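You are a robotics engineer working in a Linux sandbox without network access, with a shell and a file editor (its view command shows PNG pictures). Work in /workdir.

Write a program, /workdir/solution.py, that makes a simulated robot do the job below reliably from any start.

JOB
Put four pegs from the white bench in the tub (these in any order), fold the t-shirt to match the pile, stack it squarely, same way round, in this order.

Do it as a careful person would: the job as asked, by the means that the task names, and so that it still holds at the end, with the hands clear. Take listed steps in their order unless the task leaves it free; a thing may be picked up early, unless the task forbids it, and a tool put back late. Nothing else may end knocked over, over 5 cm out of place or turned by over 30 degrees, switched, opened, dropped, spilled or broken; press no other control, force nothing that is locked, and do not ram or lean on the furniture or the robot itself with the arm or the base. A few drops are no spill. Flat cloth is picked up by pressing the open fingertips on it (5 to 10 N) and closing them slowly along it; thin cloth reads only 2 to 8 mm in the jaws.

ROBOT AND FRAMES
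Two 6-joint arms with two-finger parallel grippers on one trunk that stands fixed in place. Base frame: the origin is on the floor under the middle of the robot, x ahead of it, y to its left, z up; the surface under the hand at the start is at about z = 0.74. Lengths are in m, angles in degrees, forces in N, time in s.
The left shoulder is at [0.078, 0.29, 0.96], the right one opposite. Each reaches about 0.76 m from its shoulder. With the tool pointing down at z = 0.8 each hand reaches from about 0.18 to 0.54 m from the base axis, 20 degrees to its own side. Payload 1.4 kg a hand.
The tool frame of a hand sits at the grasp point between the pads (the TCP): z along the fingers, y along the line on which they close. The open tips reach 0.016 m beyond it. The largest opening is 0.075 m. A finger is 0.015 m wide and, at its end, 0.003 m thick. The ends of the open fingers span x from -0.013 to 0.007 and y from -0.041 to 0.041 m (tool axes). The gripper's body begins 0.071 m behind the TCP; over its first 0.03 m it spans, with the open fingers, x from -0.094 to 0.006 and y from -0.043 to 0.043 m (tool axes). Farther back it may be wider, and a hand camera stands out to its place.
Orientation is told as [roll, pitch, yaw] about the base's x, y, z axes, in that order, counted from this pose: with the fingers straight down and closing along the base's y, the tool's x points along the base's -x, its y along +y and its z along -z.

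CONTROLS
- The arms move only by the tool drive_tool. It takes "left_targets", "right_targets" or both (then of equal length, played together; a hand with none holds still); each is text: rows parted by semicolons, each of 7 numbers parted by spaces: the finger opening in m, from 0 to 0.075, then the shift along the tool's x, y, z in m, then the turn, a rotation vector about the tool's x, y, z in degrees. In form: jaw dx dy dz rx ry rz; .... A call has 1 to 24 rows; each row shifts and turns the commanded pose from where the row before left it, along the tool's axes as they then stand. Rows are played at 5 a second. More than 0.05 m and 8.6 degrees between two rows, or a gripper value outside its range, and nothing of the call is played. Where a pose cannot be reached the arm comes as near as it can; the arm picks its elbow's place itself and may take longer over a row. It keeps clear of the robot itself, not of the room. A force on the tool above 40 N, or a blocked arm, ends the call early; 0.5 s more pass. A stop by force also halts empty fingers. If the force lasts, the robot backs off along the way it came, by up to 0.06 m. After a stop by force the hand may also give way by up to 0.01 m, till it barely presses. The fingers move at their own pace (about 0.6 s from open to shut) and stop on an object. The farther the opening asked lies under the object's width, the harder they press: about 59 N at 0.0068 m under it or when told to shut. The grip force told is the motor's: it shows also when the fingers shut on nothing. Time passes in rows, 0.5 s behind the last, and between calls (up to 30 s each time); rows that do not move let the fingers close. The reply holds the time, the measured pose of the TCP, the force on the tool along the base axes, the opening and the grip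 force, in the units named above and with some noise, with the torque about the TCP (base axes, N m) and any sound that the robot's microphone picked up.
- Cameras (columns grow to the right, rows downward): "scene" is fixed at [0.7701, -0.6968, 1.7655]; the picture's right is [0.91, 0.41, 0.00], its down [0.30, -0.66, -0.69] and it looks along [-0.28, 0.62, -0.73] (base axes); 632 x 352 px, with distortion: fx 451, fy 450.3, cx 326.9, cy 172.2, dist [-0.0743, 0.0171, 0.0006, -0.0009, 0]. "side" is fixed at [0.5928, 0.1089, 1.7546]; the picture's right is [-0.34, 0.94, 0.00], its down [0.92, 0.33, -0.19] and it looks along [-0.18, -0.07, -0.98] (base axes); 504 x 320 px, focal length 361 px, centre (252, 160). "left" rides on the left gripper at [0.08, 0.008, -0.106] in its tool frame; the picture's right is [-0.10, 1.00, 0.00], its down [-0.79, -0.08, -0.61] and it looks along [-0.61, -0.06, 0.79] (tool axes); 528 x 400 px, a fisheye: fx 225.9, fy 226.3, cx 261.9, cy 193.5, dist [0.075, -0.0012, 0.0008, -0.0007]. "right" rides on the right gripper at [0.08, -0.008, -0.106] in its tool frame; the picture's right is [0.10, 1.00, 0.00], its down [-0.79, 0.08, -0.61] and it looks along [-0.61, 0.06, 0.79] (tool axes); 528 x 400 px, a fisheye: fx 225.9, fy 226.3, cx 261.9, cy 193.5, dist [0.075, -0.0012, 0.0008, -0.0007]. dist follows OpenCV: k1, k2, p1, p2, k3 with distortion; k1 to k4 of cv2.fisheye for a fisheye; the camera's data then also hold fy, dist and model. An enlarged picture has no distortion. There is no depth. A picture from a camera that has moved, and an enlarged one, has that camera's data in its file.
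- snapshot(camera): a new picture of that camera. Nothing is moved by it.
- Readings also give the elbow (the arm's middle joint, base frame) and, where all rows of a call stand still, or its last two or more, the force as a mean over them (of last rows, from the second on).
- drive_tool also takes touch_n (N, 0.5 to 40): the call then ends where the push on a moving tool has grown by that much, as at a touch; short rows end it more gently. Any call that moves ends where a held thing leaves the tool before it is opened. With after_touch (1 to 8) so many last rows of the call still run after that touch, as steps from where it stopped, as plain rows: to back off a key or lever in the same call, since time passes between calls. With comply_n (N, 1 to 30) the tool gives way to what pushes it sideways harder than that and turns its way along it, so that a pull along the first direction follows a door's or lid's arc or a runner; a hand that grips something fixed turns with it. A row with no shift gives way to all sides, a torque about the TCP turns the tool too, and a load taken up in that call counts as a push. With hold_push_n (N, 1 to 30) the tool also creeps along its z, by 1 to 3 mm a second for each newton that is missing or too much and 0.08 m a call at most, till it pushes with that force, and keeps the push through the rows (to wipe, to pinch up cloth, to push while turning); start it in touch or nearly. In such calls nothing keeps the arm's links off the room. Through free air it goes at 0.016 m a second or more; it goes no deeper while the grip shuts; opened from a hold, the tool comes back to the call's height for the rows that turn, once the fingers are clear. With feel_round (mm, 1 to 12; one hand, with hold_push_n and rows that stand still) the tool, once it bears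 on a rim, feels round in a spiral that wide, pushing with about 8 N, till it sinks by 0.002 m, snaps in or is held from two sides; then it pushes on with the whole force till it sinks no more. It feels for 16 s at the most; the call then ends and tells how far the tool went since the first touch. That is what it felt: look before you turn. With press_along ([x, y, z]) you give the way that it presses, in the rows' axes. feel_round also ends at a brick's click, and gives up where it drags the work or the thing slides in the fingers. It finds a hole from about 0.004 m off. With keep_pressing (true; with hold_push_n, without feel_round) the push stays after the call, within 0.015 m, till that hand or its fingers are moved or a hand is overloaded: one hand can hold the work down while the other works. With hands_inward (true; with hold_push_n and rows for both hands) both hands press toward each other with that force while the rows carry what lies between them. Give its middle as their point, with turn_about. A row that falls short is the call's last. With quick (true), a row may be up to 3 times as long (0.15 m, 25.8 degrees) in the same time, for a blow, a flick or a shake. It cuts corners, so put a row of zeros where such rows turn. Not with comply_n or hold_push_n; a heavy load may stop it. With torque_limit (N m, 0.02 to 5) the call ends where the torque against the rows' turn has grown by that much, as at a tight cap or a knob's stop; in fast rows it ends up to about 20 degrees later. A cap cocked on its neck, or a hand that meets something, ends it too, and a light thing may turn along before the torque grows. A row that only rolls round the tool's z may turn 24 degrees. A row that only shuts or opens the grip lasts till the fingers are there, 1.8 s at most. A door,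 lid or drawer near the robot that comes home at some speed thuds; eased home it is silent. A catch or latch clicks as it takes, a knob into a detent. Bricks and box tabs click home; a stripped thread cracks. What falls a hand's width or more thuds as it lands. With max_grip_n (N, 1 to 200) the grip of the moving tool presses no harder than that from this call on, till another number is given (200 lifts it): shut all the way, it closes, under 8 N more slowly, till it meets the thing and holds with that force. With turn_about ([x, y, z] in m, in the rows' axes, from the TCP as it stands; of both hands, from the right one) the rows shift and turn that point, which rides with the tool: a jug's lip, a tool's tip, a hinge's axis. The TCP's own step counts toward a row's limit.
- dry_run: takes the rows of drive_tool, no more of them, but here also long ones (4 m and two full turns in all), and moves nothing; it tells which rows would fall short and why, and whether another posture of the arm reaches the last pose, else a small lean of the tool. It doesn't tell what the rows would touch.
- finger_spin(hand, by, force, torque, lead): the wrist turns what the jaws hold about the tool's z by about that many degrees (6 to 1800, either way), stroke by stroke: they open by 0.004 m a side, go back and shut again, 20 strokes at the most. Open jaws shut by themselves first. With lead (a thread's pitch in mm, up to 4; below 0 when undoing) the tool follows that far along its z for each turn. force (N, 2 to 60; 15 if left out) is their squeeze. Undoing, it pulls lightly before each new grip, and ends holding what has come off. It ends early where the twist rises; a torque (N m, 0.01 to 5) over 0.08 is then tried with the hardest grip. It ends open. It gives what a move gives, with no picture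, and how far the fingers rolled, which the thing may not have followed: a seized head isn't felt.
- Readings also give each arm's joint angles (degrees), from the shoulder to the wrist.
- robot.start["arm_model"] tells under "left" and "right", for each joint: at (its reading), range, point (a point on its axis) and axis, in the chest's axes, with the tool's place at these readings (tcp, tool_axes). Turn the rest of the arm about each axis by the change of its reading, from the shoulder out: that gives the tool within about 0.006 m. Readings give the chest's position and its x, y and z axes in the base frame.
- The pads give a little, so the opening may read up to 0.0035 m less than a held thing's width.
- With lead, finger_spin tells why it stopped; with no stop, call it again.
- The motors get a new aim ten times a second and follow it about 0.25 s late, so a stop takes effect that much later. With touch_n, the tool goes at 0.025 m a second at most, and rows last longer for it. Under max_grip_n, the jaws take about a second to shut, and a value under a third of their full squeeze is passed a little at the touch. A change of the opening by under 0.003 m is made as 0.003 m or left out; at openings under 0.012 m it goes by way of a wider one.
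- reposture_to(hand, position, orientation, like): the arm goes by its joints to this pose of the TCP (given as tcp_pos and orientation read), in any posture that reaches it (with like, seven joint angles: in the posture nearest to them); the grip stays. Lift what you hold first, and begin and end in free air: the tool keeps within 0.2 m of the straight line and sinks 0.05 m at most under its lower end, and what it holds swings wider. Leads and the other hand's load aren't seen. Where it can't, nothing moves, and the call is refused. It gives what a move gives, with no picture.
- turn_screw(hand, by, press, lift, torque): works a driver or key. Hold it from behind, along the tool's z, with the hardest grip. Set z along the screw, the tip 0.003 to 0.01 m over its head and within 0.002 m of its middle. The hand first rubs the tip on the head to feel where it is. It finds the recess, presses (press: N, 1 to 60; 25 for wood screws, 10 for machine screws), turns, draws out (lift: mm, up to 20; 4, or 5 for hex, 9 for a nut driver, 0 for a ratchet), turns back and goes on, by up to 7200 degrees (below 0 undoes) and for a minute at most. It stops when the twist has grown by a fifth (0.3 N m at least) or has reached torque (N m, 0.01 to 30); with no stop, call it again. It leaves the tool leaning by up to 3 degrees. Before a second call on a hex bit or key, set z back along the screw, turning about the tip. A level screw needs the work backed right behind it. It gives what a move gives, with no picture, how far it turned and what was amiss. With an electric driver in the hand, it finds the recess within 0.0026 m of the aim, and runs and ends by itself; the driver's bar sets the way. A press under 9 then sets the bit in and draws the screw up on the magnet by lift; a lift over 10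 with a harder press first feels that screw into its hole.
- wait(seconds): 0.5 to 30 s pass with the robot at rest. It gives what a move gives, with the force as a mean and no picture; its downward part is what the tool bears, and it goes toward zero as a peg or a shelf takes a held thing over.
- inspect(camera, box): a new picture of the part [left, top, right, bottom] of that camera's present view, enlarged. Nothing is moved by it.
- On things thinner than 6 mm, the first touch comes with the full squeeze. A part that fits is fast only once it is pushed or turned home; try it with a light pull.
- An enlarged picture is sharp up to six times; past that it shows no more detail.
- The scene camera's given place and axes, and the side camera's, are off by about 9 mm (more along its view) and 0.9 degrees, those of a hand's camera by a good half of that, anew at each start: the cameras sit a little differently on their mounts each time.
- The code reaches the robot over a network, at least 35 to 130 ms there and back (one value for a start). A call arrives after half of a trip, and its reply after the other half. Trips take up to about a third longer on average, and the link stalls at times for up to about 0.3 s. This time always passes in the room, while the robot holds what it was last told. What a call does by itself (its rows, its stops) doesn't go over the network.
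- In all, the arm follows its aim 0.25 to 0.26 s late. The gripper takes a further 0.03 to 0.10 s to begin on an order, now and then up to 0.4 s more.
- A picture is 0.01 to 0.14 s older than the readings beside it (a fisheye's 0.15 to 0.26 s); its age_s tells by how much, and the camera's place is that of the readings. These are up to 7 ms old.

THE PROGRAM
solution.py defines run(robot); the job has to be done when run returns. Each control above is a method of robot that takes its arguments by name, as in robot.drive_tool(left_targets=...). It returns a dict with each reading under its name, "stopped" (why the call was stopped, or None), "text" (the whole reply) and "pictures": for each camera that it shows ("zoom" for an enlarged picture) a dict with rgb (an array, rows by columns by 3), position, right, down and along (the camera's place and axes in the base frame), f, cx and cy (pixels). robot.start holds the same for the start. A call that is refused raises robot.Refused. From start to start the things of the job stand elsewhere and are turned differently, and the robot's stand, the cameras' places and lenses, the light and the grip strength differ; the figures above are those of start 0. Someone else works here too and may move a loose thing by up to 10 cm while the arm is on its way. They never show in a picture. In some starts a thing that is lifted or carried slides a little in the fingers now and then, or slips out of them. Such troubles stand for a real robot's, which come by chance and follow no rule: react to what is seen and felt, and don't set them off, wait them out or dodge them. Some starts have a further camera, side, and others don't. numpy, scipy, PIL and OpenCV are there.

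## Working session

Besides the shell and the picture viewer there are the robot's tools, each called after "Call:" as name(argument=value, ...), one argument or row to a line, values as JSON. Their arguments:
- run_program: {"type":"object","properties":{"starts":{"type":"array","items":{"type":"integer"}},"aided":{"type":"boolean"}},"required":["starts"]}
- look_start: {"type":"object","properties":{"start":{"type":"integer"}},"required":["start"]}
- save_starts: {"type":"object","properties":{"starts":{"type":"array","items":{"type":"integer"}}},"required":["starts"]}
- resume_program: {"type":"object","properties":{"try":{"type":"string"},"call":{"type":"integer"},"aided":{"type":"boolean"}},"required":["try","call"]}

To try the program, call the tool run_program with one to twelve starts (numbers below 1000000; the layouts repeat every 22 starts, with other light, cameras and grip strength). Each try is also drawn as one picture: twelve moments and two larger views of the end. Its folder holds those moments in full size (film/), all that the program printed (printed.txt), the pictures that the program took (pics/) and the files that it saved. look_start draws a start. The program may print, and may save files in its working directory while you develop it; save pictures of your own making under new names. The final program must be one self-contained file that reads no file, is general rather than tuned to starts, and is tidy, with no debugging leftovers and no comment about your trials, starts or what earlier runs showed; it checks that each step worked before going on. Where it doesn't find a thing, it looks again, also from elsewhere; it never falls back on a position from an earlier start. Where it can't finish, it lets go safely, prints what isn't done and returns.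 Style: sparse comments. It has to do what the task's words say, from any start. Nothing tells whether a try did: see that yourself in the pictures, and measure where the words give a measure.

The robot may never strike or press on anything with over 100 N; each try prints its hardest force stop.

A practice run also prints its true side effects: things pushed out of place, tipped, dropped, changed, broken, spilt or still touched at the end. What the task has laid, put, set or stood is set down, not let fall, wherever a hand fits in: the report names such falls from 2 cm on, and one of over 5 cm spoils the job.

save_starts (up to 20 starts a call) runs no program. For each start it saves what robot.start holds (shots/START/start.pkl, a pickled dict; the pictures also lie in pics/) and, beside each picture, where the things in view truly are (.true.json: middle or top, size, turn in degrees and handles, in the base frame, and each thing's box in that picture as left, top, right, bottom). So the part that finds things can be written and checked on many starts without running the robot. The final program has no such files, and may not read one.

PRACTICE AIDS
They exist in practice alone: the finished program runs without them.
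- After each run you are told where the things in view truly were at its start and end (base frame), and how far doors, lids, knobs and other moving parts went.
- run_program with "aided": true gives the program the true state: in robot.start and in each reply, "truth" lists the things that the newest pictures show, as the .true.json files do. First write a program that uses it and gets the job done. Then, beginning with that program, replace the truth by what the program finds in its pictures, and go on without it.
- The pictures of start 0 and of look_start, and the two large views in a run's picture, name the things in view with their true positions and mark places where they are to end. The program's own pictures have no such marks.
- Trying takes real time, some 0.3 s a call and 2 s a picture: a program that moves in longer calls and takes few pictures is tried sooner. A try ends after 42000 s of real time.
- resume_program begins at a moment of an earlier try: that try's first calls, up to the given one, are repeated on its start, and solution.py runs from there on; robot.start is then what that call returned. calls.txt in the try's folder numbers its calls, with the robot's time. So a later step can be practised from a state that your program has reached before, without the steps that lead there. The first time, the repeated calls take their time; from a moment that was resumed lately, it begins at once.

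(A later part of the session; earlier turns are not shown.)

```bash
cd /workdir && cat src/d_see.py src/e_bench.py
```

```text
# ---------------------------------------------------------------- seeing

COLOURS = {
    "cloth": lambda r, g, b: (g > 1.3 * r + 0.015) & (b > 1.2 * r) & (g > 0.78 * b),
    "red": lambda r, g, b: (r > 1.55 * g + 0.03) & (r > 1.5 * b) & (g - b < 0.33 * (r - g)),
    "yellow": lambda r, g, b: (b < 0.58 * g - 0.012) & (g > 0.62 * r) & (r > 0.95 * g),
    "floor": lambda r, g, b: (r > 1.2 * g + 0.01) & (g > 1.12 * b),
    "white": lambda r, g, b: (g > 0.4) & (r < 1.2 * g) & (g < 1.15 * r) & (g < 1.3 * b) & (b < 1.2 * g),
}
MARK_HEIGHT = {"peg": BENCH + 0.008, "tub": BENCH + 0.028, "print": BENCH + 0.04}

Mark = namedtuple("Mark", "kind frame ray")
Outline = namedtuple("Outline", "points normals")
Match = namedtuple("Match", "score frame found")


class Grid:
    """A metric raster over a part of the bench."""

    def __init__(self, low, high, step):
        self.low, self.step = np.array(low, float), step
        self.xy = np.dstack(np.meshgrid(*(np.arange(a, b, step) for a, b in zip(low, high)), indexing="ij"))

    def sample(self, image, points):
        cells = np.moveaxis((np.asarray(points) - self.low) / self.step, -1, 0)
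        return ndimage.map_coordinates(image.astype(np.float32), cells.reshape(2, -1), order=1).reshape(cells.shape[1:])

    def within(self, frame, half):
        return (abs(frame.local(self.xy)) < half).all(-1)

    def blobs(self, mask, least):
        """The connected parts of a mask that have at least this area, the largest first."""
        _, labels, stats, _ = cv2.connectedComponentsWithStats(mask.astype(np.uint8))
        areas = stats[:, cv2.CC_STAT_AREA] * self.step ** 2
        return [labels == k for k in np.argsort(-areas) if k and areas[k] >= least]

    def outline(self, mask):
        rings = cv2.findContours(mask.astype(np.uint8), cv2.RETR_EXTERNAL, cv2.CHAIN_APPROX_NONE)[0]
        ring = self.low + max(rings, key=len)[:, 0, ::-1] * self.step
        points, normals = outline_of(ndimage.gaussian_filter1d(ring, 1, axis=0, mode="wrap"))
        return Outline(points + normals * self.step / 2, normals)


def morph(mask, operation, cells):
    disc = cv2.getStructuringElement(cv2.MORPH_ELLIPSE, (2 * cells + 1,) * 2)
    return cv2.morphologyEx(mask.astype(np.uint8), operation, disc) > 0


def filled(mask, convex=False):
    solid = np.zeros(mask.shape, np.uint8)
    for ring in cv2.findContours(mask.astype(np.uint8), cv2.RETR_EXTERNAL, cv2.CHAIN_APPROX_SIMPLE)[0]:
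        cv2.fillPoly(solid, [cv2.convexHull(ring) if convex else ring], 1)
    return solid > 0


def box_of(points):
    """The least rectangle round the points: a frame along its length, and its size."""
    centre, size, angle = cv2.minAreaRect(np.float32(points))
    return Frame(centre, angle + 90 * (size[0] < size[1])), np.sort(size)[::-1]


def corners_of(half):
    return np.array([[1, 1], [-1, 1], [-1, -1], [1, -1]]) * half


def outline_of(polygon):
    """Points a centimetre apart along a closed line, anticlockwise, with outward normals."""
    ring = np.vstack([polygon, polygon[:1]])
    if cv2.contourArea(np.float32(ring), True) < 0:
        ring = ring[::-1]
    along = np.r_[0, np.cumsum(norm(np.diff(ring, axis=0)))]
    marks = np.linspace(0, along[-1], max(int(along[-1] / 0.01), 4), endpoint=False)
    points = np.c_[np.interp(marks, along, ring[:, 0]), np.interp(marks, along, ring[:, 1])]
    return Outline(points, way(heading(np.roll(points, -1, 0) - np.roll(points, 1, 0)) - 90))


def settle(outline, shape, frame):
    """Slides a shape onto those stretches of an outline that nearly agree with it."""
    tree = cKDTree(np.c_[shape.points, 0.02 * shape.normals])
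    for reach in (0.03, 0.022, 0.016, 0.014, 0.014):
        points = frame.local(outline.points)
        gap, near = tree.query(np.c_[points, 0.02 * outline.normals @ frame.axes.T])
        normals, weight = shape.normals[near], np.maximum(1 - (gap / reach) ** 2, 0)
        slope = np.c_[normals, points[:, 0] * normals[:, 1] - points[:, 1] * normals[:, 0]] * weight[:, None]
        miss = ((points - shape.points[near]) * normals).sum(1)
        step = np.linalg.solve(slope.T @ slope + np.diag([0.3, 0.3, 0.01]), slope.T @ (miss * weight))
        frame = Frame(frame.world(step[:2]), frame.yaw + np.degrees(step[2]))
    ring = np.float32(shape.points)
    beyond = sum(cv2.pointPolygonTest(ring, point, True) < -0.018 for point in points.tolist())
    seen = cKDTree(np.c_[points, 0.02 * outline.normals @ frame.axes.T]).query(tree.data)[0] < 0.017
    return Match(0.01 * (np.maximum(1 - (gap / 0.02) ** 2, 0).sum() - 0.5 * beyond), frame, seen)


def matches(outline, shape, count=8):
    """The best ways to lay a shape on an outline, by letting edges of like direction vote."""
    centre, middle = outline.points.mean(0), shape.points.mean(0)
    turns = np.round((heading(outline.normals)[:, None] - heading(shape.normals)) / 4).astype(int)
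    turns = (turns[..., None] + np.arange(-2, 3)) % 90
    turned = np.array([Frame((0, 0), 4 * k).world(shape.points - middle) for k in range(90)])
    cells = (outline.points - centre)[:, None, None] - turned[turns, np.arange(len(shape.points))[:, None]]
    cells = np.round(cells / 0.01).astype(int) + 32
    keep = ((cells >= 0) & (cells < 64)).all(-1)
    votes = np.bincount((turns * 4096 + cells[..., 0] * 64 + cells[..., 1])[keep], minlength=90 * 4096)
    votes = cv2.blur(votes.reshape(-1, 64).astype(np.float32), (3, 3)).reshape(90, 64, 64)
    found = []
    for _ in range(count):
        k, i, j = np.unravel_index(votes.argmax(), votes.shape)
        votes[np.arange(k - 3, k + 4) % 90, max(i - 5, 0):i + 6, max(j - 5, 0):j + 6] = 0
        guess = Frame(centre + 0.01 * np.array([i - 32, j - 32]), 4 * k)
        found.append(settle(outline, shape, Frame(guess.world(-middle), guess.yaw)))
    return sorted(found, key=lambda match: -match.score)


class Sight(View):
    """A picture together with the arms' posture, sorted into colours."""

    def __init__(self, picture, name, body):
        super().__init__(picture, name)
        self.joints, self.jaws = {h: body.joints(h) for h in HANDS}, {h: body.width(h) for h in HANDS}
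        pos, axes = body.reading(name) if name in HANDS else (np.zeros(3), np.eye(3))
        self.mount = axes.T @ (self.pos - pos), axes.T @ self.axes
        self.seat = name, name in HANDS and abs(self.joints[name] - PARK).max() < 20
        self.masks = {}
        patch = self.project(at(Grid((0.3, -0.65), (0.8, 0.4), 0.02).xy, BENCH))
        patch = self.rgb[tuple(patch[self.inside(patch)].astype(int).T[::-1])]
        patch = patch if len(patch) > 20 else self.rgb[::8, ::8].reshape(-1, 3)
        white = np.median(patch[patch.min(1) >= np.percentile(patch.min(1), 80)], 0)
        self.colour = np.moveaxis(self.rgb / np.float32(np.maximum(white, 1)), -1, 0)
        self.masks["clear"] = self.unhidden(body)

    def unhidden(self, body):
        """Where neither an arm nor the trunk is in the way."""
        clear = np.ones(self.rgb.shape[:2], np.float32)
        ring = way(np.arange(0, 360, 30))
        edge = outline_of(corners_of(TRUNK_HALF)).points
        shapes = [np.vstack([at(edge, TRUNK_TOP - 0.01), at(edge, TRUNK_TOP - 0.05)])]
        for hand in HANDS:
            balls = body.arm[hand].balls(self.joints[hand], self.jaws[hand])
            if hand == self.name:
                pos, axes = body.reading(hand)
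                side = np.array([[0.005, 0.022], [0.034, -0.05], [0.022, -0.1], [0, -0.15]]) + [self.jaws[hand] / 2, 0]
                edge = outline_of(np.vstack([side, side[::-1] * [-1, 1]])).points
                shapes.append(pos + 0.006 * axes[:, 0] + edge @ axes[:, 1:].T)
                balls = balls[:9]
            for ball in balls:
                ray = unit(ball[:3] - self.pos)
                across = unit(np.cross(ray, [0.6, 0.8, 0.01]))
                shapes.append(ball[:3] + (ball[3] + 0.015) * ring @ [across, np.cross(ray, across)])
        for pixels in map(self.project, shapes):
            pixels = pixels[pixels[:, 0] > -9e3]
            if len(pixels) > 2:
                cv2.fillConvexPoly(clear, cv2.convexHull(np.int32(pixels)), 0)
        return clear

    def mask(self, colour):
        if colour not in self.masks:
            if colour == "garment":
                mask = filled(morph(self.mask("cloth"), cv2.MORPH_CLOSE, 1))
            elif colour == "tub":
                mask = filled(morph(self.mask("yellow"), cv2.MORPH_CLOSE, 2), convex=True)
            elif colour == "peg":
                mask = self.mask("red") > self.mask("tub")
            else:
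                mask = COLOURS[colour](*self.colour)
            self.masks[colour] = mask.astype(np.float32)
        return self.masks[colour]

    def map(self, colours, grid, z):
        """These masks as they fall on the grid at height z."""
        pixels = self.project(at(grid.xy, z)).astype(np.float32)
        return [cv2.remap(self.mask(colour), pixels, None, cv2.INTER_LINEAR) for colour in colours]

    def marks(self, kinds=tuple(MARK_HEIGHT)):
        """The pegs, the tub and the yellow of a shirt's print, where they are wholly in view."""
        found = []
        for kind in kinds:
            mask = morph(self.mask("yellow" if kind == "print" else kind), cv2.MORPH_CLOSE, 2).astype(np.uint8)
            for ring in cv2.findContours(mask, cv2.RETR_EXTERNAL, cv2.CHAIN_APPROX_NONE)[0]:
                ring = ring[:, 0]
                if len(ring) < 14 or not self.inside(ring, 2).all() or not self.mask("clear")[tuple(ring.T[::-1])].all():
                    continue
                hull = self.ground(cv2.convexHull(ring)[:, 0], MARK_HEIGHT[kind])
                box, (length, width) = box_of(hull)
                fits = {"peg": 0.05 < length < 0.115 and 0.007 < width < 0.048,
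                        "tub": 0.11 < length < 0.22 and 0.085 < width < 0.19,
                        "print": 0.12 < length < 0.21 and 0.025 < width < 0.07}[kind]
                if fits and 0.1 < box.origin[0] < 0.9 and abs(box.origin[1]) < 0.8 \
                        and self.local_rays(ring)[:, 2].min() > 0.52:
                    mass = cv2.moments(np.float32(hull * 1000))
                    centre = np.array([mass["m10"], mass["m01"]]) / mass["m00"] / 1000
                    yaw = heading([mass["mu20"] - mass["mu02"], 2 * mass["mu11"]]) / 2
                    found.append(Mark(kind, Frame(centre, yaw), unit(at(centre, MARK_HEIGHT[kind]) - self.pos) @ self.axes))
        return found


def footprint(sights, colour, grid, heights, unseen=0.0):
    """How surely each cell has the colour at all these heights; steep views count the most."""
    total, weights = unseen * 1e-6, 1e-6
    for sight in sights:
        shown, clear = np.min([sight.map((colour, "clear"), grid, z) for z in heights], 0)
        slant = ((grid.xy - sight.pos[:2]) ** 2).sum(-1) / (sight.pos[2] - BENCH) ** 2
        weight = (clear > 0.99) / (0.15 + slant)
        total, weights = total + shown * weight, weights + weight
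    return total / weights


class Eyes:
    """Takes pictures, and works out from shared marks where the cameras and the hands truly are."""

    def __init__(self, body):
        self.body = body
        self.cameras = [name for name in ("side", "scene") + HANDS if name in body.now["pictures"]]
        self.errors = {}

    def camera_pose(self, name, joints, mount, error):
        pos, axes = self.body.arm[name].forward(joints) if name in HANDS else (np.zeros(3), np.eye(3))
        return pos + axes @ (mount[0] + error[3:]), axes @ mount[1] @ turn(error[:3])

    def correct(self, sight):
        error = self.errors.get(sight.seat, np.zeros(6))
        sight.pos, sight.axes = self.camera_pose(sight.name, sight.joints.get(sight.name), sight.mount, error)
        return sight

    def look(self, name):
        reply = self.body.robot.snapshot(camera=name)
        self.body.now = {**self.body.now, **reply}
        keep(name, self.body.now)  #DEV
        return self.correct(Sight(reply["pictures"][name], name, self.body))

    def overview(self):
        return [self.look(name) for name in self.cameras]

    def viewpoints(self, sight, marks, count):
        """Unlike working postures of one arm from which its camera sees many of the marks."""
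        hand, arm, dice = sight.name, self.body.arm[sight.name], np.random.default_rng(0)
        pos = dice.uniform([0.25, -0.2, 0.88], [0.65, 0.35, 1.1], (1500, 3)) * [1, SIGN[hand], 1]
        out = arm.bearing(pos)
        axes = facing(out + dice.uniform(-100, 100, 1500), dice.uniform(0, 55, 1500), out + dice.normal(0, 25, 1500))
        joints, room = arm.solve(pos, axes)
        clear = np.minimum(*self.body.gaps({hand: joints}, self.body.jaw)[hand]).min(1)
        joints = joints[(room.min(1) > 8) & (clear > 0.045)]
        pos, axes = self.camera_pose(hand, joints, sight.mount, np.zeros(6))
        lines = (marks - pos[:, None]) @ axes
        x, y, z = np.moveaxis(unit(lines), -1, 0)
        worth = (((z > 0.66) & (y > -0.62) & (y < 0.5 * abs(x) - 0.28)) / np.sqrt(norm(lines))).sum(1) + 0.01
        chosen, novelty = [], np.full(len(joints), 90.0)
        for _ in range(count):
            chosen.append(joints[np.argmax(worth * novelty ** 2)])
            novelty = np.minimum(novelty, norm(joints - chosen[-1]))
        return sorted(chosen, key=lambda q: -q[5])

    def pair_marks(self, sights, reach):
        """Tells which marks in these pictures are the same thing."""
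        things, sightings = [], []
        for sight in sights:
            marks = sight.marks()
            shifts = [xy - m.frame.origin for m in marks for kind, xy in things if kind == m.kind]
            shifts = np.array([shift for shift in shifts if norm(shift) < reach] or [np.zeros(2)])
            agreement = np.maximum(0.035 - norm(shifts[:, None] - shifts), 0).sum(1)
            shift = shifts[np.argmax(agreement - 0.1 * norm(shifts))]
            for mark in marks:
                gaps = [norm(xy - mark.frame.origin - shift) + (kind != mark.kind) for kind, xy in things]
                number = int(np.argmin(gaps + [0.045]))
                if number == len(things):
                    things.append((mark.kind, mark.frame.origin + shift))
                sightings.append((sight, number, mark.ray))
        return things, sightings

    def calibrate(self, sights):
        """Fits the joints' offsets, the cameras' seats and the marks' places to all sightings at once."""
        for reach in (0.1, 0.02):
            things, sightings = self.pair_marks(sights, reach)
            if len(sightings) < len(things) + 6:
                raise Failure("too few things are in view to calibrate on")
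            groups = {}
            for sight, number, ray in sightings:
                groups.setdefault(sight.seat, []).append((sight, sight.joints.get(sight.name, 0), number, ray))
            groups = {seat: [np.array(column) for column in zip(*rows)] for seat, rows in groups.items()}
            places = np.array([at(xy, MARK_HEIGHT[kind]) for kind, xy in things])
            spread = np.concatenate([[1.0, 1.4, 1.6, 2.1, 1.4, 2.1] * 2]
                                    + [np.repeat([0.4, 0.003] if name in HANDS else [0.55, 0.007], 3) for name, _ in groups]
                                    + [[0.05, 0.05, 0.001 if kind == "peg" else 0.004] for kind, _ in things])

            def misfit(x):
                bias, errors, shifts = np.split(x * spread, [12, 12 + 6 * len(groups)])
                self.errors = dict(zip(groups, errors.reshape(-1, 6)))
                for hand, offsets in zip(HANDS, bias.reshape(2, 6)):
                    self.body.arm[hand].bias = offsets
                parts = [x]
                for seat, (seen_in, joints, numbers, rays) in groups.items():
                    pos, axes = self.camera_pose(seat[0], joints, seen_in[0].mount, self.errors[seat])
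                    lines = (places + shifts.reshape(-1, 3))[numbers] - pos
                    blur = np.array([0.001 if things[k][0] == "peg" else 0.003 for k in numbers])
                    miss = (unit(lines) - apply(axes, rays)) / np.hypot(0.002, blur / norm(lines))[:, None]
                    parts.append((miss / (1 + (miss ** 2).sum(1, keepdims=True) / 9) ** 0.35).ravel())
                return np.concatenate(parts)

            misfit(optimize.least_squares(misfit, np.zeros(len(spread)), max_nfev=60).x)
            for sight in sights:
                self.correct(sight)
# ---------------------------------------------------------------- what lies on the bench

PEG_HALF = np.array([0.039, 0.009])
TUB_HALF = np.array([0.065, 0.055])
TUB_RIM = BENCH + 0.05
PILE_HALF = np.array([0.12, 0.106])
PILE_TOP = BENCH + 0.041
PRINT_PLACE = -0.04


def distance_to(points, frame, half):
    return norm(np.maximum(abs(frame.local(points)) - half, 0))


class Bench:
    """Where the pegs, the tub, the pile and the shirt were seen last."""

    def __init__(self, body):
        self.body = body
        self.eyes = Eyes(body)
        self.grid = Grid((0.08, -0.86), (0.9, 0.68), 0.003)
        self.edge = Frame((0.16, 0), 0)
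        self.sights, self.pegs = [], []
        self.tub = self.pile = self.shirt = None
        self.pile_top, self.pile_fit = PILE_TOP, 0.0

    def survey(self):
        """Parks the arms and looks at the whole bench with every camera."""
        self.body.park()
        self.sights = self.eyes.overview()
        self.find_things()

    def get_bearings(self):
        """The first survey, with a round of closer looks that calibrates the cameras and the arms."""
        self.survey()
        marks = at([thing.origin for thing in self.find_pegs() + [self.tub] if thing] or [(0.5, 0)], BENCH)
        closer = []
        for sight in self.sights[-2:]:
            for joints in self.eyes.viewpoints(sight, marks, 6):
                Move(self.body).swing({sight.name: joints, OTHER[sight.name]: PARK}).pause(4).play()
                closer.append(self.eyes.look(sight.name))
        self.survey()
        self.eyes.calibrate(self.sights + closer)
        log("bias", [self.body.arm[h].bias for h in HANDS])  #DEV
        self.find_edge()
        self.find_things()

    def look_closer(self, hand, xy, yaw=None, height=0.27):
        """A picture by one hand from above a place, or from as near to it as the arm gets."""
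        arm = self.body.arm[hand]
        xy = arm.base + unit(xy - arm.base) * np.clip(norm(xy - arm.base) + 0.03, 0.3, 0.62)
        plan = self.body.plan({hand: [Station(at(xy, BENCH + height), arm.bearing(xy) if yaw is None else yaw, SUPPLE)]})
        if not plan:
            raise Failure("the hand cannot get there to look")
        Move(self.body).begin(plan, 0.02).pause(3).play()
        return self.eyes.look(hand)

    def search(self):
        """Looks over the bench from other places too."""
        self.survey()
        for hand in HANDS:
            for x, y in ((0.3, 0.05), (0.6, 0.1), (0.55, 0.36), (0.32, 0.36)):
                with contextlib.suppress(Failure):
                    self.sights.append(self.look_closer(hand, np.array([x, y if hand == "left" else -1.5 * y])))
        self.find_things()

    def near(self, y):
        """The x at which the bench begins."""
        return (self.edge.axes[0] @ self.edge.origin - self.edge.axes[0, 1] * np.asarray(y)) / self.edge.axes[0, 0]

    def find_edge(self):
        floor, white = (footprint(self.sights, colour, self.grid, [BENCH]) > 0.5 for colour in ("floor", "white"))
        points = self.grid.xy[1:-4][floor[:-5] & ~floor[1:-4] & morph(white, cv2.MORPH_OPEN, 5)[5:]]
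        points = points[(points[:, 1] > -0.65) & (points[:, 1] < 0.4) & (points[:, 0] < 0.6)]
        best = 50
        for yaw in np.arange(-60, 60.1, 1):
            depth = np.sort(points @ way(yaw))
            support = np.searchsorted(depth, depth + 0.01) - np.arange(len(depth))
            if len(depth) and support.max() > best:
                best, self.edge = support.max(), Frame(way(yaw) * (depth[support.argmax()] + 0.007), yaw)
        log("edge", self.edge.origin, self.edge.yaw, best)  #DEV

    def find_things(self):
        grid, room = self.grid, self.body.room
        self.find_pile()
        cloth = morph(footprint(self.sights, "garment", grid, [BENCH + 0.009]) > 0.55, cv2.MORPH_OPEN, 1)
        loose = cloth & ~grid.within(self.pile, PILE_HALF + 0.025) if self.pile else cloth
        self.shirt = next(map(filled, grid.blobs(loose, 0.008)), None)
        self.tub = self.tub and self.find_tub(Grid(self.tub.origin - 0.12, self.tub.origin + 0.12, 0.003)) or self.find_tub(grid)
        for name in ("tub", "pile", "shirt"):
            room.boxes.pop(name, None)
        if self.tub:
            room.boxes["tub"] = self.tub, TUB_HALF, BENCH, TUB_RIM
            room.wall = max(room.wall, self.tub.origin[1] + 0.075)
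        if self.pile:
            room.boxes["pile"] = self.pile, PILE_HALF, BENCH, self.pile_top
        log("seen", [(n, f.origin, round(f.yaw)) for n, f in [("tub", self.tub), ("pile", self.pile)] if f], self.pile_fit)  #DEV

    def find_pegs(self):
        grid = self.grid
        red = morph(footprint(self.sights, "peg", grid, [BENCH + 0.009]) > 0.4, cv2.MORPH_CLOSE, 1)
        red &= self.edge.local(grid.xy)[..., 0] > -0.03
        if self.tub:
            red &= ~grid.within(self.tub, TUB_HALF - 0.004)
        self.pegs = [self.peg_in(blob) for blob in grid.blobs(red, 0.0005)]
        self.body.room.wall = max([self.body.room.wall] + [peg.origin[1] + 0.075 for peg in self.pegs])
        log("pegs", [(f.origin, round(f.yaw)) for f in self.pegs])  #DEV
        return self.pegs

    def peg_in(self, blob):
        box, (length, width) = box_of(self.grid.xy[blob])
        if length < 0.1 and width < 0.033:
            return box
        return matches(self.grid.outline(blob), outline_of(corners_of(PEG_HALF)), 3)[0].frame

    def find_tub(self, grid):
        yellow = footprint(self.sights, "tub", grid, [TUB_RIM - 0.025, TUB_RIM]) > 0.55
        for blob in grid.blobs(morph(yellow & (self.edge.local(grid.xy)[..., 0] > -0.03), cv2.MORPH_CLOSE, 3), 0.005):
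            box, size = box_of(grid.xy[blob])
            if abs(size - 2 * TUB_HALF).max() < 0.025 and blob.sum() == blob[1:-1, 1:-1].sum():
                return box
        return None

    def fit_pile(self, guess):
        """Moves the pattern of a folded shirt (cloth, print, bare bench around) to where the pictures suit it best."""
        grid = Grid(guess.origin - 0.25, guess.origin + 0.25, 0.005)
        cloth = 2 * footprint(self.sights, "cloth", grid, [self.pile_top - 0.012], 0.5) - 1
        points = Grid((-0.15, -0.135), (0.151, 0.136), 0.015).xy.reshape(-1, 2)
        beyond, printed = (abs(points) - PILE_HALF).max(1), (abs(points - [PRINT_PLACE, 0]) < [0.058, 0.07]).all(1)
        pattern = np.where(printed, -0.5, np.clip(-beyond / 0.008, -1, 1))
        nudges, frame = np.array(list(itertools.product((0, -1, 1), repeat=3))), guess
        for size in (0.02, 0.014, 0.01, 0.007, 0.004, 0.002):
            frames = [Frame(frame.origin + size * nudge[:2], frame.yaw + 400 * size * nudge[2]) for nudge in nudges]
            blurred = cv2.GaussianBlur(cloth, (0, 0), 1 + 100 * size)
            frame = frames[np.argmax(grid.sample(blurred, [f.world(points) for f in frames]) @ pattern)]
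        return grid.sample(cloth, frame.world(points)) @ pattern / abs(pattern).sum(), frame

    def find_pile(self):
        """Follows the pile from where it was, or finds it by its print; its frame points from the fold to the collar."""
        fits = [self.fit_pile(self.pile)] if self.pile else []
        if not fits or fits[0][0] < 0.7:
            prints = []
            for mark in (mark for sight in self.sights for mark in sight.marks(["print"])):
                if all(norm(mark.frame.origin - other.origin) > 0.05 for other in prints):
                    prints.append(mark.frame)
            guesses = [Frame(f.origin - PRINT_PLACE * way(f.yaw + side), f.yaw + side) for f in prints for side in (90, -90)]
            fits += [self.fit_pile(guess) for guess in guesses
                     if not self.pile or abs(wrap(guess.yaw - self.pile.yaw)) < 60]
        self.pile_fit, frame = max(fits, key=lambda fit: fit[0], default=(0, None))
        if self.pile_fit > 0.5:
            self.pile = frame

    def free_spot(self, wish, radius, pegs, weights=(1, 1)):
        """The clear place within the left arm's easy reach that is nearest to the wish."""
        spots = Grid((0.3, -0.05), (0.56, 0.381), 0.01).xy.reshape(-1, 2)
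        gaps = [self.edge.local(spots)[:, 0]] + [distance_to(spots, peg, PEG_HALF) for peg in pegs]
        if self.shirt is not None:
            gaps.append(cKDTree(self.grid.xy[self.shirt][::7]).query(spots)[0])
        if "tub" in self.body.room.boxes:
            gaps.append(distance_to(spots, self.tub, TUB_HALF))
        return spots[np.argmin(norm((spots - wish) * weights) + 50 * np.maximum(radius - np.min(gaps, 0), 0))]

    def tub_has_moved(self, hand):
        """Whether the hand's camera shows bare bench where the tub was seen."""
        grid = Grid(self.tub.origin - 0.1, self.tub.origin + 0.1, 0.004)
        white, clear, tub = self.eyes.look(hand).map(("white", "clear", "tub"), grid, TUB_RIM - 0.015)
        log("tub moved?", (white * clear * (1 - tub))[grid.within(self.tub, TUB_HALF - 0.008)].mean())  #DEV
        return (white * clear * (1 - tub))[grid.within(self.tub, TUB_HALF - 0.008)].mean() > 0.12
```

```bash
cd /workdir && cat src/f_pegs.py exp/e7.py exp/devlib.py tmp/x.py tmp/c2.py tmp/ed.py
```

```text
# ---------------------------------------------------------------- pegs and tub

TUB_SIDING = np.array([0.48, 0.38])


def cheapest(plans):
    return min(filter(None, plans), key=lambda plan: plan.cost, default=None)


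def priced(plan, extra, limit=np.inf):
    return plan._replace(cost=plan.cost + extra) if plan and plan.cost < limit else None


class Pegs:
    """Puts pegs in the tub, and shifts the tub when it is too far off or in the way."""

    def __init__(self, bench):
        self.bench, self.body = bench, bench.body
        self.stored = self.turns = 0
        self.tub_home = self.tub_yaw = None
        self.doubted = False

    def mind_heap(self):
        if self.bench.shirt is not None:
            box, size = box_of(self.bench.grid.xy[self.bench.shirt])
            self.body.room.boxes["shirt"] = box, np.maximum(size / 2 - 0.035, 0.01), BENCH, BENCH + 0.065

    def transfer(self, hand, peg, spot=None):
        """The best plan for picking a peg up and setting it down level, in the tub or else on a spot of the bench."""
        out, plans = self.body.arm[hand].bearing, []
        if spot is None:
            (place, height), grips, limit = self.next_berth(), [0], 4
        else:
            place, height = Frame(spot, peg.yaw + out(spot) - out(peg.origin)), BENCH + 0.006
            grips, limit = [0, -0.015, 0.015, -0.027, 0.027], 25
        for grip, flip in itertools.product(grips, (0, 180)):
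            here, there = peg.world([grip, 0]), Frame(place.origin, place.yaw + flip).world([grip, 0])
            twist = wrap(place.yaw + flip - peg.yaw - out(there) + out(here))
            yaw = peg.yaw + out(there) - out(here) + twist
            path = [Station(at(here, BENCH + 0.1), peg.yaw), Station(at(here, BENCH + 0.03), peg.yaw, LOOSE, STIFF),
                    Station(at(here, BENCH + 0.004), peg.yaw, (0.14, 0.02, 0.17), RIGID),
                    Station(at(there, BENCH + 0.14), yaw, LOOSE, (0, 0.2, 0.2)),
                    Station(at(there, BENCH + 0.07), yaw, LOOSE, RIGID), Station(at(there, height), yaw, SUPPLE, RIGID)]
            if abs(twist) < 125:
                plans.append(priced(self.body.plan({hand: path}, 0.045), 200 * abs(grip), limit))
        return cheapest(plans)

    def next_berth(self):
        """Three pegs go side by side on the tub's floor, and further ones across them."""
        tub = self.bench.tub
        if self.stored < 3:
            return Frame(tub.world([(-0.023, 0.023, 0)[self.stored], 0]), tub.yaw + 90), BENCH + 0.014
        return Frame(tub.origin, tub.yaw), BENCH + 0.028

    def store_one(self):
        bench, arms = self.bench, self.body.arm
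        self.mind_heap()
        if norm(bench.tub.origin - arms["left"].base) > 0.545:
            return self.set_tub_aside()
        self.turns += 1
        peg = bench.pegs[self.turns % len(bench.pegs)]
        hands = sorted(HANDS, key=lambda h: abs(norm(peg.origin - arms[h].base) - 0.35))
        for spot, hand in itertools.product((None, bench.free_spot((0.45, 0.12), 0.085, bench.pegs)), hands):
            if self.transfer(hand, peg, spot):
                return self.move_peg(hand, peg, spot)
        return self.draw_nearer(hands[0], peg)

    def move_peg(self, hand, peg, spot):
        body, plan = self.body, self.transfer(hand, peg, spot)
        Move(body).begin(plan, 0.045).pause(3).play(max_grip_n=200)
        seen = [m.frame for m in self.bench.eyes.look(hand).marks(["peg"])]
        seen = [f for f in seen if norm(f.origin - peg.origin) < 0.12 and norm(f.origin - self.bench.tub.origin) > 0.06
                and all(norm(f.origin - other.origin) > 0.02 for other in self.bench.pegs if other is not peg)]
        log("peg", hand, peg.origin, plan.cost, [f.origin - peg.origin for f in seen])  #DEV
        if seen:
            peg = min(seen, key=lambda f: norm(f.origin - peg.origin))
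            plan = self.transfer(hand, peg, spot)
            if not plan:
                raise Failure("the peg has moved")
        Move(body).begin(plan).take(plan, 1, speed=0.17).take(plan, 2, speed=0.05).pause(2).grip([hand], 0, 4).play()
        log("gripped", body.tip(hand), body.width(hand), body.force(hand))  #DEV
        if not 0.008 < body.width(hand) < 0.03:
            raise Failure("the fingers missed the peg")
        Move(body).take(plan, 0).begin(plan, station=3).pause(2).play()
        if spot is None and self.bench.tub_has_moved(hand):
            self.bench.survey()
            if not (self.bench.tub and self.transfer(hand, peg)):
                spot = peg.origin
            plan = self.transfer(hand, peg, spot) or plan
            Move(body).begin(plan, station=3).play()
        Move(body).take(plan, 4, speed=0.2).take(plan, 5, speed=0.06).play()
        log("lowered", body.tip(hand), body.width(hand), body.force(hand))  #DEV
        if body.width(hand) < 0.006:
            raise Failure("the peg slipped out")
        Move(body).grip([hand], body.width(hand) + 0.012).pause(2).take(plan, 4, speed=0.12).take(plan, 3).play()
        self.stored += spot is None

    def draw_nearer(self, hand, peg):
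        """Hooks the shut fingertips behind a peg that is too far off to grip, and draws it in."""
        out = self.body.arm[hand].bearing(peg.origin)
        along, across = peg.axes * np.sign(peg.axes @ way(out))[:, None]
        pull = -unit(across + 1.5 * way(out))
        for back, beyond in ((0.004, 0.028), (0.014, 0.024), (0.024, 0.022), (0.03, 0.016)):
            spot = peg.origin - back * along + beyond * across
            steps = ((0, 0.07), (0, 0.03), (0, 0.001), (0.085, 0.001), (0.075, 0.08))
            plan = cheapest(priced(self.body.plan({hand: [Station(at(spot + far * pull, BENCH + up), out + spin, SUPPLE, STIFF)
                                                          for far, up in steps]}, 0.004), 0, 45) for spin in (-25, 0, 25))
            if plan:
                log("hook", peg.origin, back, plan.cost, plan.poses[hand][2][1][2])  #DEV
                return Move(self.body).begin(plan, 0.004).take(plan, 1, speed=0.12).take(plan, 2, speed=0.04).pause(1) \
                    .take(plan, 3, speed=0.05).pause(1).take(plan, 4).play()
        raise Failure("a peg is out of reach")

    def tub_in_the_way(self):
        x, y = self.bench.tub.origin
        return y < 0.345 and x < 0.85

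    def set_tub_aside(self):
        self.body.room.boxes.pop("tub", None)
        spot = self.bench.free_spot(TUB_SIDING, 0.12 if self.bench.pegs else 0.085, self.bench.pegs, (1, 3))
        halfway = self.bench.free_spot((0.5, 0.2), 0.12, self.bench.pegs)
        self.move_tub([Frame(spot, yaw) for yaw in (0, 180)], [Frame(spot, yaw) for yaw in (90, 270)],
                      [Frame(halfway, yaw) for yaw in range(0, 360, 90)])

    def tub_is_home(self):
        tub, home = self.bench.tub, self.tub_home
        return not home or tub and norm(tub.origin - home.origin) < 0.034 and abs(wrap(tub.yaw - home.yaw, 90)) < 20

    def return_tub(self):
        home = self.tub_home
        inward = unit(self.body.arm["left"].base - home.origin)
        self.move_tub([home], [Frame(home.origin + 0.015 * inward, home.yaw + spin) for spin in (0, -10, 10)],
                      [Frame(home.origin + 0.15 * inward, home.yaw)])

    def tub_routes(self, tub, goals):
        """Plans, each with its goal, for carrying the tub by one of its walls."""
        for goal, side, along in itertools.product(goals, range(4), (0, -0.022, 0.022)):
            wall = Frame((0, 0), 90 * side).world([TUB_HALF[side % 2] - 0.003, along])
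            spin, yaw = wrap(goal.yaw - tub.yaw), tub.yaw + 90 * side + 90
            path = []
            for share, up in ((0, 0.09), (0, 0.036), (0, 0), (0, 0.05), (0.5, 0.05), (1, 0.05), (1, -0.002), (1, 0.08)):
                frame = Frame(tub.origin + share * (goal.origin - tub.origin), tub.yaw + share * spin)
                path.append(Station(at(frame.world(wall), TUB_RIM - 0.021 + up), yaw + share * spin,
                                    LOOSE if up else (0.4, 0.04, 0.6), RIGID if 1 < len(path) < 7 else STIFF))
            plan = abs(spin) < 100 and priced(self.body.plan({"left": path}, 0.04), 150 * abs(along) + abs(spin) / 30, 40)
            if plan:
                yield plan, goal

    def move_tub(self, *choices):
        """Carries the tub to a goal of the first choice that the arm can serve."""
        body, tub, hand = self.body, self.bench.tub, "left"
        if self.tub_home:
            tub = Frame(tub.origin, self.tub_yaw + wrap(tub.yaw - self.tub_yaw, 90))
        body.room.boxes.pop("tub", None)
        routes = next(filter(None, (list(self.tub_routes(tub, goals)) for goals in choices)), None)
        body.room.boxes["tub"] = tub, TUB_HALF, BENCH, TUB_RIM
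        if not routes:
            raise Failure("the tub cannot be reached")
        plan, goal = min(routes, key=lambda route: route[0].cost)
        log("tub plan", plan.cost, goal.origin, goal.yaw, plan.poses[hand][2][1][:, 2])  #DEV
        Move(body).begin(plan, 0.04).pause(2).play()
        self.doubted = not self.doubted and self.bench.tub_has_moved(hand)
        if self.doubted:
            raise Failure("the tub has moved")
        Move(body).take(plan, 1, speed=0.15).take(plan, 2, speed=0.05).pause(1).grip([hand], 0, 4).pause(2).play(max_grip_n=30)
        log("tub gripped", body.tip(hand), body.width(hand), body.force(hand))  #DEV
        if body.width(hand) < 0.001:
            raise Failure("the fingers missed the tub's wall")
        self.tub_home, self.tub_yaw = self.tub_home or tub, tub.yaw + wrap(goal.yaw - tub.yaw) / 2
        Move(body).take(plan, 3, speed=0.06).take(plan, 4, 5, speed=0.13).pause(1).take(plan, 6, speed=0.04).pause(1).play()
        self.tub_yaw = goal.yaw
        Move(body).grip([hand], 0.025).pause(2).take(plan, 7, speed=0.12).play(max_grip_n=200)
def let_go(b):
    m=Move(b);low=[h for h in HANDS if b.tip(h)[2]<.86]
    if low: m.grip(low,.04).pause(2).follow({h:[(m.last(h)[0]+UP*.07-at(way(b.arm[h].bearing(b.tip(h))),0)*.015,m.last(h)[1])] for h in low},.15).attempt(max_grip_n=200)
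def run(robot):
    robot=Spy(robot); b=Body(robot); B=Bench(b); P=Pegs(B)
    B.get_bearings();back=False
    for k in range(14):
        try:
            if B.find_pegs(): P.store_one()
            elif not back and P.tub_in_the_way(): P.mind_heap();P.set_tub_aside()
            elif not P.tub_is_home(): back=True;P.mind_heap();P.return_tub()
            else: break
        except Failure as e:
            log('FAIL',e); let_go(b)
        B.survey()
    log('END',k,P.stored,len(B.pegs))
import time, traceback, pickle, base64, zlib
np.set_printoptions(precision=3,suppress=True,linewidth=200)
_T0=time.time(); _S={'t':0,'n':0,'truth':None}
def log(*a):
    with open('log.txt','a') as f: print('[%d %.0fs %.0f]'%(_S['n'],_S['t'],time.time()-_T0),*[np.round(x,4) if isinstance(x,float) else x for x in a],file=f)
class Spy:
    def __init__(s,r):
        s.r=r; s.start=dict(r.start); s.Refused=r.Refused; _S['truth']=r.start.get('truth')
        _S['model']=s.start.setdefault('arm_model',ARM_MODEL)
    def __getattr__(s,k):
        def f(**kw):
            _S['n']+=1
            o=getattr(s.r,k)(**kw)
            _S['t']=o.get('time_s',_S['t'])
            if 'truth' in o: _S['truth']=o['truth']
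            for l in o['text'].split('\n'):
                if k in('drive_tool','wait','reposture_to') and not l.startswith(('left_','right_','chest','time_s')) and l and 'allow a turn' not in l and 'stops so far' not in l: log('  >',l[:150])
            return o
        return f
_REC=[]
def keep(name,now):
    if len(_REC)<24:
        _REC.append((name,{k:v for k,v in now.items() if k not in('pictures','truth')},now['pictures'][name]))
        if len(_REC)==24: pickle.dump((dict(_REC[0][1],arm_model=_S['model']),_REC),open('rec.pkl','wb'))
def things(name): return [t for t in _S['truth'] or [] if t['name']==name]
def shirt():
    t=things('teal t-shirt'); return t[0] if t else None
def logshirt(tag):
    t=shirt()
    log(tag,{k:v for k,v in t.items() if k in('own_corners','neck','lies_open','top_z') or k not in('name','centre','corners')} if t else None)
def shot(robot,*cams):
    for c in cams: robot.snapshot(camera=c)
ARM_MODEL= {'left': {'at': [28.35, 11.27, 0.0, 86.38, 82.1, 89.56, 28.29], 'range': [[-148.0, 173.0], [-88.0, 118.0], [0.0, 0.0], [2.0, 175.0], [-88.0, 88.0], [2.0, 178.0], [-118.0, 118.0]], 'point': [[0.06, 0.3, -0.0409], [0.0776, 0.2905, 0.0], [0.0776, 0.2905, 0.0], [0.123, 0.266, 0.2589], [0.3437, 0.1469, 0.2858], [0.3788, 0.128, 0.2119], [0.344, 0.1464, 0.1765]], 'axis': [[0.0, 0.0, -1.0], [0.4749, 0.88, 0.0], [0.0, 0.0, 0.0], [0.4749, 0.88, 0.0], [0.4749, 0.88, 0.0], [0.88, -0.4749, 0.0043], [-0.0002, 0.0088, 1.0]], 'slides': [False, False, False, False, False, False, False], 'tcp': [0.3, 0.1453, 0.0455], 'tool_axes': [[-1.0, 0.0012, -0.0002], [0.0012, 1.0, -0.0088], [0.0002, -0.0088, -1.0]]}, 'right': {'at': [32.17, 17.88, 0.0, 84.1, 78.35, 89.82, 32.11], 'range': [[-148.0, 173.0], [-88.0, 118.0], [0.0, 0.0], [2.0, 175.0], [-88.0, 88.0], [2.0, 178.0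], [-118.0, 118.0]], 'point': [[0.06, -0.3, -0.0409], [0.0769, -0.2893, 0.0], [0.0769, -0.2893, 0.0], [0.1455, -0.2462, 0.2512], [0.3589, -0.1119, 0.2591], [0.392, -0.0911, 0.1848], [0.3584, -0.1122, 0.1498]], 'axis': [[0.0, 0.0, 1.0], [-0.5325, 0.8465, 0.0], [0.0, 0.0, 0.0], [-0.5325, 0.8465, 0.0], [-0.5325, 0.8465, 0.0], [-0.8464, -0.5325, 0.0057], [-0.0065, -0.0005, -1.0]], 'slides': [False, False, False, False, False, False, False], 'tcp': [0.3135, -0.1123, 0.0191], 'tool_axes': [[-1.0, -0.001, 0.0065], [-0.001, 1.0, -0.0005], [-0.0065, -0.0005, -1.0]]}}
exec(open('/workdir/tmp/c2.py').read())
ims=[];L=[]
for s in (0,4,5,6,9,13,14,15,16,18,20,21):
    b,B,S=calibrated(s);t=time.time();B.find_things();t1=time.time();B.find_things();t2=time.time()
    im=ortho(S[19],.2,.75,-.8,-.25,.002,.78)
    if B.pile: cv2.polylines(im,[np.int32((np.array([.75,-.25])-B.pile.world(np.vstack([corners_of(PILE_HALF),[[.12,.106],[0,0]]])))[:,::-1]/.002)],False,(0,0,255))
    ims.append(im);L.append('%d %.2f %.2f %.2f'%(s,B.pile_fit,t1-t,t2-t1))
mont(ims,6,'v/a.png',L)
exec(open('/workdir/dev.py').read())
import time
def log(*a): pass
def keep(*a): pass
def setup(s,run='012'):
    st,rec=pickle.load(open(f'/workdir/runs/{run}_start{s}/rec.pkl','rb'))
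    class R: start=dict(st,pictures={c:0 for c,_,_ in rec})
    b=Body(R);B=Bench(b);S=[]
    for c,now,p in rec: b.now=now;S.append(Sight(p,c,b))
    return b,B,S
def calibrated(s,run='013'):
    b,B,S=setup(s,run);f=f'/workdir/tmp/cal_{run}_{s}.pkl'
    if not os.path.exists(f):
        B.eyes.calibrate(S[16:20]+S[4:16]);pickle.dump((B.eyes.errors,[b.arm[h].bias for h in HANDS]),open(f,'wb'))
    B.eyes.errors,(b.arm['left'].bias,b.arm['right'].bias)=pickle.load(open(f,'rb'))
    for v in S: B.eyes.correct(v)
    B.sights=S[16:20];return b,B,S
def sub(f,a,b,n=1):
    p='/workdir/'+(f if '/' in f else 'src/'+f+'.py');s=open(p).read();assert s.count(a)>=1,(f,a[:70]);assert n!=1 or s.count(a)==1,('many',f,a[:70]);open(p,'w').write(s.replace(a,b))
def cut(f,a,b,new):
    p='/workdir/'+(f if '/' in f else 'src/'+f+'.py');s=open(p).read();i=s.index(a);j=s.index(b,i) if b else len(s);open(p,'w').write(s[:i]+new+s[j:])
```

```bash
cd /workdir; ls; ls sim tmp exp; wc -l sim/*.py; cat sim/go.py; ls tries* runs* 2>/dev/null | head -30
```

```text
__pycache__
build.sh
dev.py
exp
fake.py
faketest.py
mkwhich.py
mont.py
old
pics
runs
shots
sim
solution.py
src
start0
tmp
v
exp:
cal.py
cal2.py
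devlib.py
e1.py
e2.py
e3.py
e4.py
e5.py
e6.py
e7.py
pnp.py
which.py

sim:
bot.py
cloth.py
go.py
heaps.npy
jit.py
t1.py
t2.py
t3.py
t4.py
t5.py
t6.py
world.py

tmp:
a10.py
a8.py
a8b.py
a8c.py
a8d.py
a8e.py
balls.py
c1.py
c2.py
cal_013_0.pkl
cal_013_13.pkl
cal_013_14.pkl
cal_013_15.pkl
cal_013_16.pkl
cal_013_18.pkl
cal_013_20.pkl
cal_013_21.pkl
cal_013_4.pkl
cal_013_5.pkl
cal_013_6.pkl
cal_013_9.pkl
dry.pkl
ed.py
ft.py
log.txt
packet11.npy
packet17.npy
packet6.npy
packet_hem1_0.004_0.025.npy
packet_hem1_0.008_0.018.npy
packet_hem1_0.02_0.025.npy
packet_hem1_0.03_0.018.npy
packet_hem2_0.004_0.025.npy
packet_hem2_0.008_0.018.npy
packet_hem2_0.02_0.025.npy
packet_hem2_0.03_0.018.npy
packet_one_0.004_0.025.npy
packet_one_0.008_0.018.npy
packet_one_0.02_0.025.npy
packet_one_0.03_0.018.npy
packet_two_0.004_0.025.npy
packet_two_0.008_0.018.npy
packet_two_0.02_0.025.npy
packet_two_0.03_0.018.npy
rec.pkl
strip.npy
v1.py
w
x.py
  172 sim/bot.py
  216 sim/cloth.py
   15 sim/go.py
  149 sim/jit.py
   15 sim/t1.py
   24 sim/t2.py
   20 sim/t3.py
   16 sim/t4.py
   29 sim/t5.py
   25 sim/t6.py
   29 sim/world.py
  710 total
# usage: go.py sid[:seed] ... [key=value]; runs solution.py on the stand-in, logs in tmp/w/<sid>_<seed>/
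import shutil,time,traceback
from world import *
KW={a.split('=')[0]:eval(a.split('=')[1]) for a in sys.argv[1:] if '=' in a};SRC=open('/workdir/solution.py').read()
def one(a):
    sid,seed=(list(map(int,a.split(':')))+[0])[:2];d=f'/workdir/tmp/w/{sid}_{seed}';shutil.rmtree(d,ignore_errors=True);os.makedirs(d);os.chdir(d)
    b=world(sid,seed,**KW);G={'BOT':b};exec(compile(SRC,'/workdir/solution.py','exec'),G);t0=Frame(b.tub.origin,b.tub.yaw);p0=b.pile.origin.copy();t=time.time()
    try: G['run'](b)
    except Exception: return a+' '+traceback.format_exc()[-700:]
    F=[l.split('FAIL')[1].strip()[:40] for l in open('log.txt') if 'FAIL' in l]
    return f"{a} t={b.t:.0f}/{time.time()-t:.0f} pegs {sum((abs(b.tub.local(f.origin))<.05).all() for f in b.pegs)} tub {norm(b.tub.origin-t0.origin):.3f} {wrap(b.tub.yaw-t0.yaw):.0f} pile {norm(b.pile.origin-p0):.3f} {b.issues[:3]} {len(F)} {sorted(set(F))}"
if __name__=='__main__':
    from multiprocessing import Pool
    cv2.setNumThreads(0)
    for o in Pool(2).imap(one,[a for a in sys.argv[1:] if '=' not in a]): print(o,flush=True)
runs:
003_start0
005_start0
005_start22
005_start44
005_start66
006_start12
006_start15
006_start19
007_start0
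007_start1
007_start10
007_start16
007_start19
007_start2
007_start3
007_start4
007_start5
007_start6
007_start8
007_start9
008_start100
008_start1001
008_start11
008_start12
008_start15
008_start17
008_start19
008_start2
008_start257
```

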